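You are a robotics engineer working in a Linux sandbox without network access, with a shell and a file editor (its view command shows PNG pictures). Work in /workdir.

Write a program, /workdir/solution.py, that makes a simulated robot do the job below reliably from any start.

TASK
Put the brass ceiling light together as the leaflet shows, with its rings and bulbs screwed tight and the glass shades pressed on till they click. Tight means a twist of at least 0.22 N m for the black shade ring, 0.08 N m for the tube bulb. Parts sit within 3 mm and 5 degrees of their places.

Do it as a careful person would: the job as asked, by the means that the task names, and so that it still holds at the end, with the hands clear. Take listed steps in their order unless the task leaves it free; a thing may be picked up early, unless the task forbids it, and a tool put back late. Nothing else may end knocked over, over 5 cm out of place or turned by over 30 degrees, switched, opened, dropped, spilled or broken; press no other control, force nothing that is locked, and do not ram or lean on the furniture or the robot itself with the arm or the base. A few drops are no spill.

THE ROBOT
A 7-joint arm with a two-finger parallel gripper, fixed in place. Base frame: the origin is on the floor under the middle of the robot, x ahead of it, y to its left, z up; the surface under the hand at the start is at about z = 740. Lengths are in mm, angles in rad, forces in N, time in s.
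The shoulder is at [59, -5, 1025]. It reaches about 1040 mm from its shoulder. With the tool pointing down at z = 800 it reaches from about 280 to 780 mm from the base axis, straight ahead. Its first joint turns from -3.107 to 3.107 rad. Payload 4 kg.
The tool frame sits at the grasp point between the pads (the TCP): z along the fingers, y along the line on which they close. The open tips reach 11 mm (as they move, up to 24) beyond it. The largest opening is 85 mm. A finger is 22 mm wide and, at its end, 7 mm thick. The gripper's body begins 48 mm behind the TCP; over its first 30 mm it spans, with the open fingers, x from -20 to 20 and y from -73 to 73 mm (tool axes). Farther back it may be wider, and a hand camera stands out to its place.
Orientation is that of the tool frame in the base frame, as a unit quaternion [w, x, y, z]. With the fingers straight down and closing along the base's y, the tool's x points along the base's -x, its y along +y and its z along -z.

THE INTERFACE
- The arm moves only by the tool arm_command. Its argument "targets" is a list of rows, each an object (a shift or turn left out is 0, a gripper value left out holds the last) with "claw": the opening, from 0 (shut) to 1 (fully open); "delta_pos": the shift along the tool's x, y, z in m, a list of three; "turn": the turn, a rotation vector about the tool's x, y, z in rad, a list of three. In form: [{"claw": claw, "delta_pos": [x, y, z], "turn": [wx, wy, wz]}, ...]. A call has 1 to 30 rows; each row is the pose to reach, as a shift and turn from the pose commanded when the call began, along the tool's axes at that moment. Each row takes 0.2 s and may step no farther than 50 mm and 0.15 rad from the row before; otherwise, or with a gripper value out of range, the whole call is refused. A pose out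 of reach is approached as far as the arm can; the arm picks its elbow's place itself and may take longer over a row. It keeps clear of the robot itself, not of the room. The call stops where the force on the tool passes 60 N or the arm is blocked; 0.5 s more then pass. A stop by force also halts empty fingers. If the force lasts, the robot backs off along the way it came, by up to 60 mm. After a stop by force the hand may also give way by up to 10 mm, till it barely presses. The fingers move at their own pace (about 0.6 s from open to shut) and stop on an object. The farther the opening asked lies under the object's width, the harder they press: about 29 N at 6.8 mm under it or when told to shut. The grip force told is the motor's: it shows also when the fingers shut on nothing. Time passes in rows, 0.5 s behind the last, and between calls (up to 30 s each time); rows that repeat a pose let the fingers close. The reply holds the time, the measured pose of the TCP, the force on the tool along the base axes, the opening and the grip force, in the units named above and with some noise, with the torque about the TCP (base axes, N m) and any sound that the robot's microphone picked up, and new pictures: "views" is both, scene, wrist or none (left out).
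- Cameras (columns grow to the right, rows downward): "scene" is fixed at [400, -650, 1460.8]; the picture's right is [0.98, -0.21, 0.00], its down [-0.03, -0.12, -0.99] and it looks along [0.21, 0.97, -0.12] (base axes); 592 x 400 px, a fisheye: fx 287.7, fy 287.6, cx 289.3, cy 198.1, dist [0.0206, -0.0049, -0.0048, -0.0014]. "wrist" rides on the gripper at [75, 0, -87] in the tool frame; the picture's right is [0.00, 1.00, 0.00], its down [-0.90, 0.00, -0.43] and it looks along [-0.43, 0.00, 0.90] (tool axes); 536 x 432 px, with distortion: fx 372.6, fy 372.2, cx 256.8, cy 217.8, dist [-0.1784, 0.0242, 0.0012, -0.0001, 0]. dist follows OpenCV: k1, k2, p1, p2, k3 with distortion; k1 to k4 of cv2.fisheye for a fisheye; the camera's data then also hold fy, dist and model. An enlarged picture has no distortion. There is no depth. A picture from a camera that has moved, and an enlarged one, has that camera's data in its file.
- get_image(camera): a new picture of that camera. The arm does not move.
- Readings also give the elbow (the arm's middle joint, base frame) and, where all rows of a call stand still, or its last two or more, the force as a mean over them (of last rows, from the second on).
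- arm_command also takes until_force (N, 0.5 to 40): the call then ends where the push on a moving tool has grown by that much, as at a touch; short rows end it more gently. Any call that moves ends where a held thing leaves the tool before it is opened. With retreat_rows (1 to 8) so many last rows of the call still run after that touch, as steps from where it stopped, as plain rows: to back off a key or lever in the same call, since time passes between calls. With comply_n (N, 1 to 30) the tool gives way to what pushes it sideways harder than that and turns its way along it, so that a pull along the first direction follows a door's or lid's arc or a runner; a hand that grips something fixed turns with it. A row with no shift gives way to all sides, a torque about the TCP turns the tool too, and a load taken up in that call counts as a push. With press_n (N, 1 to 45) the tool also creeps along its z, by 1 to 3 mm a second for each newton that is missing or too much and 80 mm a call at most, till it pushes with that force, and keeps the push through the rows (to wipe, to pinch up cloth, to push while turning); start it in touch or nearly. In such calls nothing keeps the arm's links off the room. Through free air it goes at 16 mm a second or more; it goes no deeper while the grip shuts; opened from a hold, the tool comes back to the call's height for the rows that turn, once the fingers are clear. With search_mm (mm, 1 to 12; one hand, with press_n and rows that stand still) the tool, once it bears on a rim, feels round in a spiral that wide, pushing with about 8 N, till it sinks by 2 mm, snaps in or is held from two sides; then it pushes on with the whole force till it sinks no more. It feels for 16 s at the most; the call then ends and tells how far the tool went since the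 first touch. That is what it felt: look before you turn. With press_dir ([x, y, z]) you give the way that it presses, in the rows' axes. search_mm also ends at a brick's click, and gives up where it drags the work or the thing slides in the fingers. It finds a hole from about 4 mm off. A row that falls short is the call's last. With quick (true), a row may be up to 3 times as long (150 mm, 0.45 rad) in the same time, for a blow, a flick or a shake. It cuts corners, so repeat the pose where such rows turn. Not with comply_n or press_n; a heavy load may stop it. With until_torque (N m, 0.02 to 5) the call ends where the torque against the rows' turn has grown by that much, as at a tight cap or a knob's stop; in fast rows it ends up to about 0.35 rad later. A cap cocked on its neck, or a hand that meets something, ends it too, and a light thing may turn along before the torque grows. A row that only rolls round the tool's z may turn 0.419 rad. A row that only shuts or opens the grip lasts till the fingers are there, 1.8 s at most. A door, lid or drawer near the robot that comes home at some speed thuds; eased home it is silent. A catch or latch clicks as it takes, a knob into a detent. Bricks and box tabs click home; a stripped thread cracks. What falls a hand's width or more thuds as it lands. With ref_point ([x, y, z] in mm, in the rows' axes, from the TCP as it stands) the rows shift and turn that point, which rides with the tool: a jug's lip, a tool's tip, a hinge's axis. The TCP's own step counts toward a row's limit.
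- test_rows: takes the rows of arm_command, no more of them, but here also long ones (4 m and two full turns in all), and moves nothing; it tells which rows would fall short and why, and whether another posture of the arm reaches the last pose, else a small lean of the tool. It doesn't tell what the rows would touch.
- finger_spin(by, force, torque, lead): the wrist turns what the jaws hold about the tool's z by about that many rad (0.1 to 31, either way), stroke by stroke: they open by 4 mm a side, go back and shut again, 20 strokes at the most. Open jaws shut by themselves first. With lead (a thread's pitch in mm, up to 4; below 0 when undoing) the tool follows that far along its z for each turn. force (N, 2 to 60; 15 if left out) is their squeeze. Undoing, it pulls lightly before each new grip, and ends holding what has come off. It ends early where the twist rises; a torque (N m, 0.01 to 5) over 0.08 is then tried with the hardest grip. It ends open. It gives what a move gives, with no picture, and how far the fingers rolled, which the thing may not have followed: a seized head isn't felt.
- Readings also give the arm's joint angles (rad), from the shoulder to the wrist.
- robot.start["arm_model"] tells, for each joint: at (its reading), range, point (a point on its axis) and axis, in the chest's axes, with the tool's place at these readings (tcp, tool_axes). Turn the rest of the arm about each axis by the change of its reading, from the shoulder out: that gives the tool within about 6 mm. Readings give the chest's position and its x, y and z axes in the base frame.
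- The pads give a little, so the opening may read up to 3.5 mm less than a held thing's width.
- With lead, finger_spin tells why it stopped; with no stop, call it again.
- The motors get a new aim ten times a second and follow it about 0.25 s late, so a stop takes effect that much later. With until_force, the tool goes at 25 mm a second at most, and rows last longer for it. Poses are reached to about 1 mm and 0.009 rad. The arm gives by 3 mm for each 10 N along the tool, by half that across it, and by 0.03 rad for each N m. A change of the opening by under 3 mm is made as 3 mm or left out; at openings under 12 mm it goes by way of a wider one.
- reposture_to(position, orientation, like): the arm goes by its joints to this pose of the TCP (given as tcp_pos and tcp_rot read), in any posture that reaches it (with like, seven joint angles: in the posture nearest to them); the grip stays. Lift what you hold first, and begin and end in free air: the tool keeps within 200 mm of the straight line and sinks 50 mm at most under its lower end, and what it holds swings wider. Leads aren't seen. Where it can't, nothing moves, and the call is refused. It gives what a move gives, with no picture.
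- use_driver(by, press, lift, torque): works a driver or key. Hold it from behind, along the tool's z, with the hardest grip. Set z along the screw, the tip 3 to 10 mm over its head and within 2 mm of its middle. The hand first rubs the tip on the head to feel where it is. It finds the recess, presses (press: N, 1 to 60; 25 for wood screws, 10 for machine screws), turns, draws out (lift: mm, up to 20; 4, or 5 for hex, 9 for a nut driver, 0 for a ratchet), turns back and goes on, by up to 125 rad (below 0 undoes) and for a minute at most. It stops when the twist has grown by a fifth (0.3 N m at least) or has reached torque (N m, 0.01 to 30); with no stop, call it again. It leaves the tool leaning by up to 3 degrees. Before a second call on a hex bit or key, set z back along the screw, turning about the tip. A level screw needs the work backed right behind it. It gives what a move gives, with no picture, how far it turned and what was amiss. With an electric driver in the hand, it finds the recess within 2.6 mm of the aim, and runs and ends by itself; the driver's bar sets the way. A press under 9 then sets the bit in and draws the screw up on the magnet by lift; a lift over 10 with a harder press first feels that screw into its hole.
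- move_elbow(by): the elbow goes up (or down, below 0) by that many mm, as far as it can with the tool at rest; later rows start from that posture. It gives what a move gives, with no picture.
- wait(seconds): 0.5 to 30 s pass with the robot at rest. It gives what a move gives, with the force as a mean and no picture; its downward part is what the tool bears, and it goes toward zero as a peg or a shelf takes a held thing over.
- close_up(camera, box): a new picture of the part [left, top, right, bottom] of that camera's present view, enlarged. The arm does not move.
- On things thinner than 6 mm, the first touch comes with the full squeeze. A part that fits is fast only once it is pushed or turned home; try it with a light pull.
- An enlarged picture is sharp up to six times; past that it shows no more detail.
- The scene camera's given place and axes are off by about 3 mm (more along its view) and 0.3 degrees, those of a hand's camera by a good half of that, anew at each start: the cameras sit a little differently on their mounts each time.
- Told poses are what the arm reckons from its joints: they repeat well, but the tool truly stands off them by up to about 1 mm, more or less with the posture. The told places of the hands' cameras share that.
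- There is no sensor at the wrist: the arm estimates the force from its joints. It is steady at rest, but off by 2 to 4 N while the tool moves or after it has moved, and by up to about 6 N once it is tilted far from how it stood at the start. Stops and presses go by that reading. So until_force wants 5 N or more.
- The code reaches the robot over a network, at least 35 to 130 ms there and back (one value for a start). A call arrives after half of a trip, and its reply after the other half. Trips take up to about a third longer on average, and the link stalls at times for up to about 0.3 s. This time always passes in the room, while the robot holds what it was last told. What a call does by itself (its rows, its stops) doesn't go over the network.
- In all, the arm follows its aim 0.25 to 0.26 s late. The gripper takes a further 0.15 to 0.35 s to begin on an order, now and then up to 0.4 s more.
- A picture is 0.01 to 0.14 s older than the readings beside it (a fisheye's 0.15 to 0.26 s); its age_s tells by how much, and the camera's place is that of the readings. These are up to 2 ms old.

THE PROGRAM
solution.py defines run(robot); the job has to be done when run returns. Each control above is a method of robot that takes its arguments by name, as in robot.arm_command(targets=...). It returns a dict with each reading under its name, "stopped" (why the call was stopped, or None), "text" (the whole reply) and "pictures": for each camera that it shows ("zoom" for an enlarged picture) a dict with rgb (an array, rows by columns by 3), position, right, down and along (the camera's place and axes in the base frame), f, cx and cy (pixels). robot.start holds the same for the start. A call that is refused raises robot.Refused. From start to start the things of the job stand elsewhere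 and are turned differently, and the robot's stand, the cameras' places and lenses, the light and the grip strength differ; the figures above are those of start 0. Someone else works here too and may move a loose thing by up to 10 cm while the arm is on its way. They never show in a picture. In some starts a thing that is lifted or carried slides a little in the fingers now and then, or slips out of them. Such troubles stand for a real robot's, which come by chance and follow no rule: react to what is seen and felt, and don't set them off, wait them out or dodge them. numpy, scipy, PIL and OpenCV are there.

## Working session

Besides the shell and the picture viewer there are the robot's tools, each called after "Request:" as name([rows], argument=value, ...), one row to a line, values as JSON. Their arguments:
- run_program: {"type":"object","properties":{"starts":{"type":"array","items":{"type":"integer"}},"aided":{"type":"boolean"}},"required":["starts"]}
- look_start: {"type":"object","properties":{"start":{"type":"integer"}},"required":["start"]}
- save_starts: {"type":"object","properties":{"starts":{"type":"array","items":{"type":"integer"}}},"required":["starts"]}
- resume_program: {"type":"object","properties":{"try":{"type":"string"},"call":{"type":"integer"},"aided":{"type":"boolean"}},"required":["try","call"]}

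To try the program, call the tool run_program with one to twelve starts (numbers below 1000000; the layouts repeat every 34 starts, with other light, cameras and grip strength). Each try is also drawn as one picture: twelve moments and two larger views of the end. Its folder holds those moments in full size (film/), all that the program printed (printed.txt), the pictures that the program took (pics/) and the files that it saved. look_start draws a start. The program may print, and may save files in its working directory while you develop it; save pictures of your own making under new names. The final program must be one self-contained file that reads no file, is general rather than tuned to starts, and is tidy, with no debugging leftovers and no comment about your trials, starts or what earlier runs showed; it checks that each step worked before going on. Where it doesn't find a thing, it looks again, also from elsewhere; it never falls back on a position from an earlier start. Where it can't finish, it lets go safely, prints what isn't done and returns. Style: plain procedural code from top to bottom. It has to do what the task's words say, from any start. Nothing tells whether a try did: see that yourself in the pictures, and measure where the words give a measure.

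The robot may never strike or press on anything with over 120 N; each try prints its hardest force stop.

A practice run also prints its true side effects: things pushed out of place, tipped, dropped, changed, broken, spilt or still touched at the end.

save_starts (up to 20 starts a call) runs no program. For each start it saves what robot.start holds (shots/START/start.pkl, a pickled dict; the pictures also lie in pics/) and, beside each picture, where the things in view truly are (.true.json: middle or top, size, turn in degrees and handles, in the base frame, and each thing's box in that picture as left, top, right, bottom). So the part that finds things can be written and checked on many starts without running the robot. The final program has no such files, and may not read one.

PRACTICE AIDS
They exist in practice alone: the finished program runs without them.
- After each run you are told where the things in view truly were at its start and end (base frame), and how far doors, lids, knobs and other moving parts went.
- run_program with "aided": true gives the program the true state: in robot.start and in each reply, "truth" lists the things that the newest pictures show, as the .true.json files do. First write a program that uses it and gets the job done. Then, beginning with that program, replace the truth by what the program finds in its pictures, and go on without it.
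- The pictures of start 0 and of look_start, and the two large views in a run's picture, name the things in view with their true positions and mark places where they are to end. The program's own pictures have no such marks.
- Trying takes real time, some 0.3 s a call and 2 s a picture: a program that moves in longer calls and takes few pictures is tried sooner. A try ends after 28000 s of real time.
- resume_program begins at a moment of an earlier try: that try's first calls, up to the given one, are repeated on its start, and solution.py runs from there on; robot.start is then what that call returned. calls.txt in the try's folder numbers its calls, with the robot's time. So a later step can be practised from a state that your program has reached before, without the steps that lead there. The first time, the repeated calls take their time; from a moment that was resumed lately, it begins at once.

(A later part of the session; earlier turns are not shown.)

View /workdir/tmp/a.png

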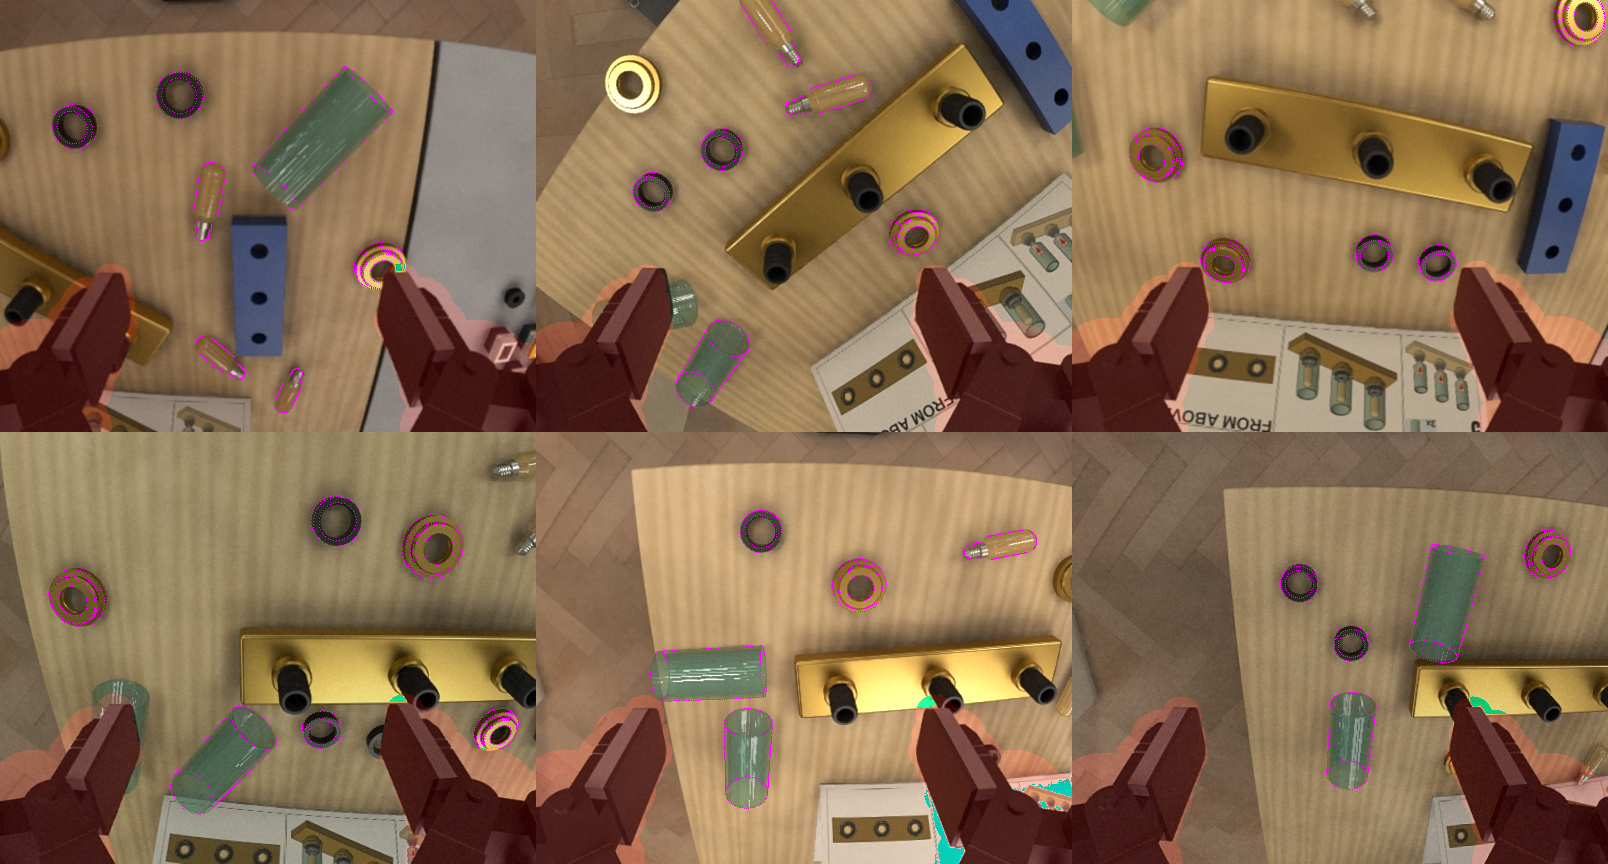

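```bash
cd /workdir && ls && cat src/a_head.py src/b_arm.py
```

```text
clean.py
dev.py
lib0.py
mont.py
ov.py
pics
runs
shots
solution.py
src
start0
tmp
"""Assemble the brass ceiling light: galleries, rings, bulbs, shades, three of each.

Lengths are in mm and angles in rad. A thing is a dict with its kind, its centre "c" and its
axis "a", which points up when the thing sits in its place on the light.
"""
import itertools
import math

import cv2
import numpy as np
from scipy import ndimage, optimize
from scipy.spatial.transform import Rotation

UP = np.array([0.0, 0.0, 1.0])
DOWN_TOOL = np.diag([1.0, -1.0, -1.0])      # fingers down, camera on the +x side
FULL_OPEN = 85.0

# Radius and length of the parts, and the opening that the jaws read on them.
RADIUS = {"gallery": 29.0, "ring": 21.0, "bulb": 12.5, "shade": 29.0}
LENGTH = {"gallery": 15.0, "ring": 13.0, "bulb": 85.0, "shade": 120.0}
GRIP_WIDTH = {"gallery": 56.3, "ring": 42.0, "bulb": 25.0, "shade": 57.0}

# The light bar: heights are counted from the table.
BAR_HALF = (165.0, 40.0)
BAR_TOP = 26.0
SOCKET_PITCH = 115.0
SOCKET_TOP = 78.0
SEAT = {"gallery": 40.0, "ring": 55.0, "bulb": 55.0, "shade": 48.0}     # underside when home

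state = {}


# ---------------------------------------------------------------- geometry

def unit(v):
    return v / np.linalg.norm(v, axis=-1, keepdims=True)


def spin(axis, angle):
    """Rotation matrices about one unit axis, for one angle or an array of them."""
    k = np.cross(np.eye(3), axis)
    angle = np.asarray(angle, float)[..., None, None]
    return np.eye(3) + np.sin(angle) * k + (1 - np.cos(angle)) * (k @ k)


def rot_y(angle):
    return spin([0.0, 1.0, 0.0], angle)


def rot_z(angle):
    return spin(UP, angle)


def apply(matrices, vectors):
    return (matrices @ np.asarray(vectors, float)[..., None])[..., 0]


def heading(angle):
    angle = np.asarray(angle, float)
    return np.stack([np.cos(angle), np.sin(angle), 0 * angle], -1)


def bearing(v):
    return math.atan2(v[1], v[0])


def turn_onto(a, b):
    """The shortest rotation that takes the unit vector a to b."""
    return Rotation.align_vectors([b], [a])[0].as_matrix()


def rotation_size(matrix):
    return Rotation.from_matrix(matrix).magnitude()


# ---------------------------------------------------------------- the arm and the hand

def read_arm_model(start):
    model = {key: np.array(value, float) for key, value in start["arm_model"].items()}
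    model["point"] += start["chest position"]
    model["tcp"] += start["chest position"]
    point = model["point"]
    model["shoulder"] = np.array([point[0, 0], point[0, 1], point[1, 2]])
    model["upper"] = abs((point[3] - point[1]) @ model["axis"][2])
    model["fore"] = abs((point[5] - point[3]) @ model["axis"][4])
    model["hand"] = abs((model["tcp"] - point[5]) @ model["axis"][6])
    state["arm"] = model


def forward(q):
    """TCP, tool axes, and each joint's point and axis, for an array of postures."""
    arm = state["arm"]
    rot, shift = np.eye(3), np.zeros(q.shape[:-1] + (3,))
    points, axes = [], []
    for j in range(7):
        points.append(shift + apply(rot, arm["point"][j]))
        axes.append(0 * shift + apply(rot, arm["axis"][j]))
        rot = rot @ spin(unit(arm["axis"][j]), q[..., j] - arm["at"][j])
        shift = points[-1] - apply(rot, arm["point"][j])
    return (shift + apply(rot, arm["tcp"]), rot @ arm["tool_axes"].T,
            np.stack(points, -2), np.stack(axes, -2))


def postures(p, rot):
    """Postures (n, branches, 7) for n poses, and how far each stays from the arm's limits."""
    arm = state["arm"]
    upper, fore = arm["upper"], arm["fore"]
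    swivel = np.array([0.0, 0.3, -0.3, 0.6, -0.6, 0.9, -0.9])[:, None]
    wrist = (p - arm["hand"] * rot[..., 2] - arm["shoulder"])[:, None]
    span = np.linalg.norm(wrist, axis=-1, keepdims=True)
    spare = (upper + fore - 4 - span[..., 0]) / 60
    span = np.clip(span, upper - fore + 1, upper + fore - 0.1)
    ahead = unit(wrist)
    side = unit(np.cross(UP, ahead))
    along = (upper ** 2 - fore ** 2 + span ** 2) / (2 * span)
    out = np.cos(swivel) * np.cross(ahead, side) + np.sin(swivel) * side
    elbow = ahead * along + np.sqrt(upper ** 2 - along ** 2) * out
    lean = np.where((elbow * wrist)[..., :2].sum(-1) < 0, -1.0, 1.0)
    q1 = np.arctan2(lean * elbow[..., 1], lean * elbow[..., 0])
    q2 = lean * np.arccos(elbow[..., 2] / upper)
    frame = rot_z(q1) @ rot_y(q2)
    forearm = apply(frame.swapaxes(-1, -2), unit(ahead * span - elbow))
    q3, q4 = -np.arctan2(forearm[..., 1], forearm[..., 0]), np.arccos(forearm[..., 2])
    rest = (frame @ rot_z(-q3) @ rot_y(q4)).swapaxes(-1, -2) @ rot[:, None] @ rot_z(math.pi)
    branches = []
    for sign in (1, -1):
        q5 = -np.arctan2(sign * rest[..., 1, 2], sign * rest[..., 0, 2])
        q6 = sign * np.arccos(np.clip(rest[..., 2, 2], -1, 1))
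        q7 = -np.arctan2(sign * rest[..., 2, 1], -sign * rest[..., 2, 0])
        branches.append(np.stack([q1, q2, q3, q4, q5, q6, q7], -1))
    q = np.concatenate(branches, 1)
    margin = np.minimum(q - arm["range"][:, 0], arm["range"][:, 1] - q).min(-1)
    near_column = (np.linalg.norm(wrist[..., :2], axis=-1) - 190) / 200
    return q, np.minimum(margin, np.minimum(spare, near_column))


def tip_reach(width):
    """How far the finger tips lie beyond the TCP at this opening."""
    return math.sqrt(57.5 ** 2 - (width / 2 - 5.7) ** 2) - 33.0


def hand_balls(width):
    """Balls (x, y, z, radius) in the tool frame that cover the hand at this opening."""
    h, t = width / 2, tip_reach(width)
    half = [(x, h + 3.5, t - 3.5, 3.5) for x in (-8, 0, 8)]
    half += [(x, h + 7, t - z, 7) for x in (-5, 5) for z in (13, 23, 33)]
    half += [(x, h + 8, t - 45, 9) for x in (-11, 11)]
    half += [(0, h + 23, t - 50, 12), (0, max(h + 20, 52), -75, 17), (0, 20, -68, 21),
             (58, 26, -145, 27)]
    middle = [(0, 0, -105, 42), (0, 0, -150, 42), (0, 0, -200, 42), (0, 0, -250, 45),
              (0, 0, -305, 56), (79, 0, -96, 25), (-45, 0, -98, 27)]
    return np.array(half + [(x, -y, z, r) for x, y, z, r in half] + middle, float)


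def part_balls(thing):
    """Balls that cover a part, in the frame that its centre and axis are given in."""
    radius, half = RADIUS[thing["kind"]], LENGTH[thing["kind"]] / 2
    rim = turn_onto(UP, thing["a"])
    size = min(7.0, half)
    return np.array([[*(thing["c"] + s * thing["a"] + rim @ heading(k) * (radius - size)), size]
                     for s in np.linspace(size - half, half - size, 1 + int(half / 12))
                     for k in np.arange(8) * math.pi / 4])


def solid(centre, axes, half):
    """A box (three half sizes) or a cylinder along the third axis (radius, half length)."""
    return {"c": np.asarray(centre, float), "axes": axes, "half": np.array(half, float)}


def part_solid(thing):
    return solid(thing["c"], turn_onto(UP, thing["a"]),
                 (RADIUS[thing["kind"]], LENGTH[thing["kind"]] / 2))


def distance(points, solids):
    """How far each point is from the nearest of the solids."""
    nearest = np.full(points.shape[:-1], 1e3)
    for one in solids:
        local = np.abs((points - one["c"]) @ one["axes"])
        if len(one["half"]) == 2:
            local = np.stack([np.hypot(local[..., 0], local[..., 1]), local[..., 2]], -1)
        over = local - one["half"]
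        gap = np.linalg.norm(np.maximum(over, 0), axis=-1) + np.minimum(over.max(-1), 0)
        nearest = np.minimum(nearest, gap)
    return nearest


def clearance(p, rot, balls, solids, table_slack=0.0):
    """The smallest gap between balls that ride with the tool and the room, for each pose."""
    points = p[..., None, :] + balls[:, :3] @ rot.swapaxes(-1, -2)
    over_table = points[..., 2] - state["table"] + table_slack
    return (np.minimum(distance(points, solids), over_table) - balls[:, 3]).min(-1)


# ---------------------------------------------------------------- moving

def note(reply):
    """Keep the newest readings."""
    w, x, y, z = reply["tcp_rot"]
    state["p"] = np.array(reply["tcp_pos"], float)
    state["rot"] = Rotation.from_quat([x, y, z, w]).as_matrix()
    state["q"] = np.array(reply["joint angles"], float)
    state["width"] = reply["grip_width"]
    return reply


def move(robot, p, rot=None, step=40.0, width=None, **options):
    """Go straight to a pose, in rows of at most this many mm."""
    rot = state["rot"] if rot is None else rot
    while True:
        shift = state["rot"].T @ (p - state["p"])
        turn = Rotation.from_matrix(state["rot"].T @ rot).as_rotvec()
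        count = math.ceil(max(np.linalg.norm(shift) / step, np.linalg.norm(turn) / 0.1, 1))
        rows = [{"delta_pos": (shift * k / count / 1000).tolist(),
                 "turn": (turn * k / count).tolist()} for k in range(1, min(count, 30) + 1)]
        if width is not None:
            rows[0]["claw"] = min(width / FULL_OPEN, 1.0)
        reply = note(robot.arm_command(targets=rows, **options))
        if count <= 30 or reply["stopped"] or "out of reach" in reply["text"]:
            return reply


def set_jaws(robot, width):
    return note(robot.arm_command(targets=[{"claw": min(width / FULL_OPEN, 1.0)}]))


def reposture(robot, p, rot, q):
    x, y, z, w = Rotation.from_matrix(rot).as_quat()
    return note(robot.reposture_to(position=[float(v) for v in p], like=[float(v) for v in q],
                                   orientation=[float(w), float(x), float(y), float(z)]))


def choose(path, rot, balls, solids, cost=0.0, table_slack=30.0):
    """Pick the best of n short straight paths (steps, n, 3), each with its tool axes.

    Returns its index, the posture at its first step and its score, or None if none is free.
    """
    gap = np.min([clearance(p, rot, balls, solids, table_slack) for p in path], 0)
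    free = np.flatnonzero(gap > 0.5)
    if not len(free):
        return None
    q, margin = map(np.array, zip(*[postures(p[free], rot[free]) for p in path]))
    steady = np.abs(np.diff(q, axis=0)).max((0, 3)) < 0.8
    margin = np.where(steady, margin.min(0), -1)
    price = (np.broadcast_to(cost, gap.shape) + 12 / (np.minimum(gap, 25) + 2))[free, None]
    price = price + 0.25 / np.clip(margin, 0.01, 0.35) + 0.5 * np.abs(q[0, ..., 2])
    price += 0.08 * np.abs(q[0] - state["q"]).max(-1) + 2 * np.maximum(0.3 - np.abs(q[-1, ..., 5]), 0)
    price[margin < 0.06] = np.inf
    index, branch = np.unravel_index(np.argmin(price), price.shape)
    if not np.isfinite(price[index, branch]):
        return None
    return free[index], q[0, index, branch], price[index, branch]


def route_gap(corners, balls, solids):
    """The clearance of hand and forearm along straight lines between postures."""
    q = np.concatenate([np.linspace(a, b, 24) for a, b in zip(corners, corners[1:])])
    p, rot, joints, _ = forward(q)
    forearm = np.linspace(joints[:, 3], joints[:, 5], 6)
    return np.minimum(clearance(p, rot, balls, solids), distance(forearm, solids).min(0) - 50)


def exact_posture(p, rot, q):
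    """Refine a rough posture with the arm's own model."""
    limits = state["arm"]["range"]
    for _ in range(8):
        now, axes_now, joints, axes = forward(q)
        jacobian = np.hstack([np.cross(axes, now - joints), 300 * axes]).T
        error = np.r_[p - now, 300 * Rotation.from_matrix(rot @ axes_now.T).as_rotvec()]
        q = q + jacobian.T @ np.linalg.solve(jacobian @ jacobian.T + 400 * np.eye(6), error)
        q = np.clip(q, limits[:, 0] + 0.04, limits[:, 1] - 0.04)
    return q


def follow(robot, q, goal=None, depth=0):
    """Go to a posture by the joints, in pieces short enough to keep to the straight line."""
    if np.abs(q - state["q"])[:6].max() < 0.9:
        try:
            return not reposture(robot, *(goal or forward(q)[:2]), q)["stopped"]
        except robot.Refused:
            pass
    return (depth < 4 and follow(robot, (q + state["q"]) / 2, None, depth + 1)
            and follow(robot, q, goal, depth + 1))


def travel(robot, p, rot, q, balls, solids):
    """Go to a pose through free air, over whatever stands between. True if it got there."""
    q = exact_posture(p, rot, q)
    limits = state["arm"]["range"]
    for _ in range(3):
        routes = [[state["q"], q]]
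        for rise, fold in itertools.product((0.1, 0.2, 0.35, 0.55), (0.0, -0.25, 0.25)):
            bend = np.array([0, -rise, 0, fold, 0, 0, 0])
            routes.append([state["q"], *np.clip([state["q"] + bend, q + bend],
                                                limits[:, 0] + 0.1, limits[:, 1] - 0.1), q])
        gaps = [route_gap(route, balls, solids) for route in routes]
        enough = min(35.0, gaps[0][0] - 3, gaps[0][-1] - 3)
        best = np.argmax([min(gap.min(), enough) for gap in gaps])
        if gaps[best].min() < min(enough, 5.0):
            return False
        if (all(follow(robot, corner) for corner in routes[best][1:-1])
                and follow(robot, q, (p, rot))):
            return True
    return False
```

```bash
cd /workdir && cat src/c_grasp.py src/d_vision.py
```

```text
# ---------------------------------------------------------------- grasps

def lying(thing):
    return abs(thing["a"][2]) < 0.6


def tip_overlap(rot, height, width, opening):
    """How far the tips may reach past a point at this height without touching the table."""
    limits = [(height - 1.5 - 11 * abs(rot[2, 0]) - (w / 2 + 7) * abs(rot[2, 1])) / -rot[2, 2]
              + tip_reach(width) - tip_reach(w) for w in (width, opening)]
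    return min(limits)


def side_grasps(thing, opening, slopes, rolls):
    """Grasps across a lying tube; slope is the angle between the fingers and its axis."""
    kind, found = thing["kind"], []
    width = 2 * RADIUS[kind]
    ends = (1, -1) if kind == "shade" else (1,)
    for end, slope, roll, flip in itertools.product(ends, slopes, rolls, (1, -1)):
        axis = end * thing["a"]
        below = spin(axis, math.radians(roll)) @ -UP
        cos, sin = math.cos(math.radians(slope)), math.sin(math.radians(slope))
        z, y = below * sin - axis * cos, flip * np.cross(axis, below)
        rot = np.stack([np.cross(y, z), y, z], 1)
        overlap = min(tip_overlap(rot, RADIUS[kind], width, opening), 16.0)
        if overlap < 2.5:
            continue
        if slope > 90:
            station = 8.0 if kind == "bulb" else -60 + min(45.0, 22 / -cos)
        else:
            station = 13.0 if kind == "bulb" else 60 - min(45.0, 22 / max(cos, 0.01))
        p = thing["c"] + station * axis - z * (tip_reach(width) - overlap)
        cost = abs(slope - 60) / 60 + abs(roll) / 12 + 2 / overlap
        found.append({"p": p, "rot": rot, "a": axis, "cost": cost})
    return found
# ---------------------------------------------------------------- pictures

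def project(view, points):
    local = (points - view["position"]) @ view["axes"]
    depth = np.maximum(local[..., 2], 1e-3)
    x, y = np.clip(local[..., 0] / depth, -1.3, 1.3), np.clip(local[..., 1] / depth, -1.3, 1.3)
    k1, k2, p1, p2, k3 = view["dist"]
    r2 = x * x + y * y
    scale = 1 + r2 * (k1 + r2 * (k2 + r2 * k3))
    u = x * scale + 2 * p1 * x * y + p2 * (r2 + 2 * x * x)
    v = y * scale + p1 * (r2 + 2 * y * y) + 2 * p2 * x * y
    return np.stack([view["cx"] + view["f"] * u, view["cy"] + view["fy"] * v], -1)


def sample(image, pixels):
    """The image at these pixels; 0 outside it."""
    grid = pixels.reshape(pixels.shape[0], -1, 2).astype(np.float32)
    values = cv2.remap(image, grid, None, cv2.INTER_LINEAR)
    return values.reshape(pixels.shape[:-1] + image.shape[2:])


def mount_camera(view, correction):
    """Set the view's camera from its told place and a correction (shift, turn) in tool axes."""
    view["position"] = view["told position"] + view["rot"] @ correction[:3]
    view["axes"] = Rotation.from_rotvec(view["rot"] @ correction[3:]).as_matrix() @ view["told axes"]


def uncovered(view, balls):
    """1 where the picture is not hidden by these balls, which ride with the tool."""
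    mask = np.ones(view["logs"].shape[:2], np.float32)
    centres = view["p"] + balls[:, :3] @ view["rot"].T
    depths = (centres - view["position"]) @ view["axes"][:, 2]
    for (u, v), depth, radius in zip(project(view, centres), depths, balls[:, 3]):
        if depth > 30 and radius < 15:
            cv2.circle(mask, (round(u), round(v)), round(view["f"] * (radius + 2.5) / depth), 0, -1)
    return mask


def make_view(reply):
    """A wrist picture as brightness, redness and yellowness, each counted from the table's wood."""
    picture = reply["pictures"]["wrist"]
    view = {key: picture[key] for key in ("f", "fy", "cx", "cy", "dist")}
    view.update({"p": state["p"], "rot": state["rot"], "told position": picture["position"],
                 "told axes": np.stack([picture["right"], picture["down"], picture["along"]], 1)})
    mount_camera(view, state["camera"])
    logs = np.log(cv2.GaussianBlur(picture["rgb"].astype(np.float32), (0, 0), 0.7) + 4)
    red, green, blue = cv2.split(logs)
    view["logs"] = cv2.merge([green, red - green, green - blue])
    view["open"] = uncovered(view, hand_balls(state["width"]))
    balance(view)
    return view


def balance(view):
    pixels = view["logs"][::4, ::4].reshape(-1, 3)
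    wood = state["wood"].copy()
    for reach in (0.06, 0.04, 0.03):
        near = (np.abs(pixels - wood) < (0.45, reach * 0.7, reach)).all(1)
        if near.sum() > 600:
            wood = np.median(pixels[near], 0)
    view["colour"] = view["logs"] - wood.astype(np.float32)


def look(robot):
    return make_view(note(robot.arm_command(targets=[{}], views="wrist")))


def ramp(values, low, high):
    return np.clip((values - low) / (high - low), 0, 1)


def material(view, name):
    """How much each pixel looks like a material, from 0 to 1."""
    light, red, yellow = cv2.split(view["colour"])
    if name == "brass":
        return ramp(yellow, 0.14, 0.30)
    if name == "black":
        return ramp(light, -0.45, -0.8) * ramp(yellow, 0.2, 0.1) * ramp(yellow, -0.6, -0.45)
    if name == "amber":
        return ramp(yellow, 0.03, 0.10) * ramp(yellow, 0.34, 0.24) * ramp(red, -0.03, 0.0)
    if name == "silver":
        return ramp(yellow, -0.03, -0.12) * ramp(red, -0.25, -0.15)
    if name == "green":
        return ramp(red, -0.17, -0.28) * ramp(yellow, -0.45, -0.35) * ramp(light, -1.3, -1.0)
    if name == "blue":
        return ramp(yellow, -0.4, -0.55)
    if name == "paper":
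        return (ramp(yellow, -0.09, -0.15) * ramp(yellow, -0.36, -0.3) * ramp(light, -0.7, -0.45)
                * ramp(red, -0.2, -0.14))
    return ramp(np.hypot(red * 1.5, yellow), 0.09, 0.06) * ramp(light, -0.9, -0.6)


# ---------------------------------------------------------------- finding things on the table

CELL = 2.5


def ground_grid(centre, half, height):
    steps = np.arange(-half, half + 1, CELL)
    x, y = np.meshgrid(centre[0] + steps, centre[1] + steps, indexing="ij")
    return np.stack([x, y, 0 * x + state["table"] + height], -1)


def plan_view(views, grid, names):
    """Materials on a level grid, mixed from the views that look most steeply at each cell."""
    total, maps = 0.0, dict.fromkeys(names, 0.0)
    for view in views:
        pixels = project(view, grid)
        steep = unit(view["position"] - grid)[..., 2]
        weight = (sample(view["open"], pixels) > 0.99) * (steep > 0.45) * steep ** 12
        total = total + weight
        for name in names:
            maps[name] = maps[name] + weight * sample(material(view, name), pixels)
    maps = {name: (value / np.maximum(total, 1e-9)).astype(np.float32) for name, value in maps.items()}
    return maps, (total > 0).astype(np.float32)


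def stencil(kind, u, v):
    """The regions of a thing seen from above, as (material, weight, region); its body first.

    u runs along the thing, and v across it.
    """
    r, side = np.hypot(u, v), np.abs(v)

    def border(length, width, near, far):
        out = np.maximum(np.abs(u) - length, side - width)
        return (out > near) & (out < far)

    if kind == "gallery":
        return [("brass", 1, (r > 18) & (r < 27)), ("brass", -0.4, r < 7),
                ("brass", -1, (r > 35) & (r < 42)), ("wood", 0.3, (r > 35) & (r < 42))]
    if kind == "ring":
        return [("black", 1, (r > 15) & (r < 20.5)), ("black", -0.5, r < 8),
                ("black", -1, (r > 28) & (r < 34)), ("wood", 0.3, (r > 28) & (r < 34))]
    if kind == "bulb":
        return [("amber", 0.8, (u > -16) & (u < 39) & (side < 11)),
                ("silver", 0.4, (u > -42) & (u < -25) & (side < 5)),
                ("amber", -0.8, border(42, 12, 4, 10)), ("wood", 0.2, border(42, 12, 4, 10))]
    if kind == "shade":
        return [("green", 1, border(60, 29, -99, -2)), ("green", -0.7, border(64, 29, 4, 12)),
                ("wood", 0.3, border(64, 29, 4, 12))]
    if kind == "standing shade":
        return [("green", 1, r < 27), ("green", -0.7, (r > 42) & (r < 52)), ("wood", 0.3, (r > 42) & (r < 52))]
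    if kind == "bar":
        return [("brass", 1, border(*BAR_HALF, -16, -2)), ("brass", -1, border(*BAR_HALF, 5, 16)),
                ("wood", 0.3, border(*BAR_HALF, 5, 16))]
    if kind == "rack":
        return [("blue", 1, border(90, 28, -14, -2)), ("blue", -1, border(90, 28, 3, 12))]
    return [("paper", 1, (u > 1) & (u < 13) & (side < 205)), ("paper", -0.7, (u > -16) & (u < -3) & (side < 205)),
            ("paper", -0.6, (u > -4) & (u < 10) & (side > 218) & (side < 250)),
            ("wood", 0.3, (u > -16) & (u < -3) & (side < 205))]


# For each kind: the height to look at, the stencil's reach, the span and number of its headings.
SEARCH = {"gallery": (8, 45, 1, 1), "ring": (7, 35, 1, 1), "bulb": (12.5, 60, 2, 36),
          "shade": (29, 90, 1, 18), "standing shade": (60, 55, 1, 1), "bar": (20, 195, 1, 60),
          "rack": (22, 110, 1, 24), "leaflet": (0, 255, 2, 120)}


def detect(views, kind, centre, half, count=1, least=0.6, seen=0.8):
    """The best matches for a kind within a square of the table, as (score, centre, heading)."""
    height, reach, span, turns = SEARCH[kind]
    grid = ground_grid(centre, half + reach, height)
    x, y = np.meshgrid(*[np.arange(-reach, reach + 1, CELL)] * 2, indexing="ij")
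    maps, known = plan_view(views, grid, {name for name, _, _ in stencil(kind, x, y)})
    best, angles = np.zeros(known.shape), np.zeros(known.shape)
    for angle in np.arange(turns) * span * math.pi / turns:
        cos, sin = math.cos(angle), math.sin(angle)
        score = 0.0
        for index, (name, weight, region) in enumerate(stencil(kind, x * cos + y * sin, y * cos - x * sin)):
            kernel = (region / region.sum()).astype(np.float32)
            cover = cv2.filter2D(known, -1, kernel, borderType=cv2.BORDER_CONSTANT)
            share = cv2.filter2D(maps[name], -1, kernel, borderType=cv2.BORDER_CONSTANT)
            score = score + weight * share / np.maximum(cover, seen if index == 0 else 0.5)
        angles[score > best] = angle
        best = np.maximum(best, score)
    best[np.abs(grid - grid.mean((0, 1))).max(-1) > half] = 0
    found = []
    while len(found) < count and best.max() > least:
        cell = np.unravel_index(np.argmax(best), best.shape)
        found.append((best[cell], grid[cell], angles[cell]))
        offset = (grid - grid[cell]) @ rot_z(angles[cell])
        length, width = {"bulb": (60, 20), "shade": (90, 45)}.get(kind, (38, 38))
        best[(np.abs(offset[..., 0]) < length) & (np.abs(offset[..., 1]) < width)] = 0
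    return found


# ---------------------------------------------------------------- measuring things by their edges

# Each shape as cylinders (from, to, radius) and further circles (at, radius) along its axis,
# counted from its centre; a socket's are counted from its top.
CYLINDERS = {"gallery": [(-7.5, 0.5, 29), (0.5, 6, 24)], "ring": [(-6.5, 6.5, 21)],
             "bulb": [(-41, -30, 6.8), (-30, -23, 8.2), (-14, 31, 12.5)],
             "shade": [(-60, 60, 29)], "socket": [(-37, -2.5, 14)]}
CIRCLES = {"gallery": [(7.5, 22.5), (7.5, 14.5)], "ring": [(6.5, 16)], "bulb": [],
           "shade": [], "socket": [(0, 12), (0, 9.25)]}


def shape_solids(thing):
    axes = turn_onto(UP, thing["a"])
    return [solid(thing["c"] + thing["a"] * (low + high) / 2, axes, (radius, (high - low) / 2))
            for low, high, radius in CYLINDERS[thing["kind"]]]


def shape_edges(thing, eye):
    """Points on the edges that a thing can show to the eye, and the way each edge runs."""
    kind, centre, axis = thing["kind"], thing["c"], thing["a"]
    axes = turn_onto(UP, axis)
    points, ways = [], []
    circles = [(s, radius) for low, high, radius in CYLINDERS[kind] for s in (low, high)]
    for s, radius in ([] if kind == "bulb" else circles + CIRCLES[kind]):
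        out = heading(np.linspace(0, 2 * math.pi, int(radius * 2.5), endpoint=False)) @ axes.T
        points.append(centre + s * axis + radius * out)
        ways.append(np.cross(axis, out))
    towards = (eye - centre) - axis * ((eye - centre) @ axis)
    away = np.linalg.norm(towards)
    for (low, high, radius), sign in itertools.product(CYLINDERS[kind], (1, -1)):
        if away > radius * 1.2:
            out = spin(axis, sign * math.acos(radius / away)) @ towards / away
            stations = np.arange(low + 0.5, high, 0.8 if kind == "bulb" else 2.0)[:, None]
            points.append(centre + stations * axis + radius * out)
            ways.append(0 * stations + axis)
    if kind == "bulb":
        for s, radius, sign in ((30.5, 12.3, 1), (-36.3, 6.5, -1)):
            sight = unit(eye - centre - s * axis)
            pole = unit(sign * axis - sight * (sign * axis @ sight))
            out = spin(sight, np.linspace(-1, 1, int(radius * 3))) @ pole
            points.append(centre + s * axis + radius * out)
            ways.append(np.cross(sight, out))
    return np.concatenate(points), np.concatenate(ways)


def visible_edges(view, things, covers=(), mask=None):
    """The edge points of these things that nothing hides, and their normals in the picture."""
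    points, ways = map(np.concatenate, zip(*[shape_edges(thing, view["position"]) for thing in things]))
    opaque = [one for thing in [*things, *covers] if thing["kind"] not in ("shade", "bulb")
              for one in shape_solids(thing)]
    rays = points + np.geomspace(1.5, 90, 14)[:, None, None] * unit(view["position"] - points)
    pixels = project(view, points)
    along = project(view, points + ways) - pixels
    keep = (distance(rays, opaque).min(0) > -0.4) & (np.linalg.norm(along, axis=-1) > 0.2)
    keep &= sample(view["open"] if mask is None else mask, pixels) > 0.99
    return points[keep], unit(along[keep]) @ [[0, 1], [-1, 0]]


def fit_edges(view, things, freedoms, covers=(), mask=None):
    """Move things together till their edges lie on the picture's.

    Each freedom is (way, pivot, reach): a shift along the way if the pivot is None, else a turn.
    Returns the moved things and the mean strength of the edges under them, from 0 to 1.
    """
    contrast = view["colour"] * np.float32([1.0, 3.0, 2.5])
    strength = 0.0
    for narrowing in (1.0, 0.35, 0.12, 0.04):
        points, normals = visible_edges(view, things, covers, mask)
        if len(points) < 25:
            return things, 0.0
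        pixels = project(view, points)
        flows = [way if pivot is None else np.cross(way, points - pivot) for way, pivot, _ in freedoms]
        reach = np.array([one[2] for one in freedoms]) * narrowing
        gain = np.stack([((project(view, points + 0.01 * r * flow) - pixels) * normals).sum(-1) * 100
                         for flow, r in zip(flows, reach)], -1)
        levels = {1: 41, 2: 21, 3: 15}.get(len(freedoms), 9)
        trials = np.array(list(itertools.product(np.linspace(-1, 1, levels), repeat=len(freedoms))))
        span = np.abs(gain).sum(1).max() + 6
        offsets = np.arange(-span, span, 0.25)
        profile = sample(contrast, pixels[:, None] + offsets[:, None] * normals[:, None])
        blur = max(np.abs(gain).mean(0).max() / levels * 1.2, 0.5)
        slope = np.linalg.norm(ndimage.gaussian_filter1d(profile, 2.5, 1, order=1), axis=-1) * 4
        edge = ndimage.gaussian_filter1d(slope / (slope + 0.1), blur * 4, 1)
        bins = np.rint((trials @ gain.T + span) * 4).astype(int)
        scores = edge[np.arange(len(points)), bins].mean(1)
        best = np.argmax(scores - 0.01 * narrowing * (trials ** 2).sum(1))
        strength = scores[best]
        for (way, pivot, _), amount in zip(freedoms, trials[best] * reach):
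            things = [moved(thing, way, pivot, amount) for thing in things]
    return things, strength


def moved(thing, way, pivot, amount):
    if pivot is None:
        return {**thing, "c": thing["c"] + way * amount}
    turn = spin(way, amount)
    return {**thing, "c": pivot + turn @ (thing["c"] - pivot), "a": turn @ thing["a"]}


def level_freedoms(reach, pivot=None, turn=0.0):
    shifts = [(way, None, reach) for way in np.eye(3)[:2]]
    return shifts if pivot is None else shifts + [(UP, pivot, turn)]
```

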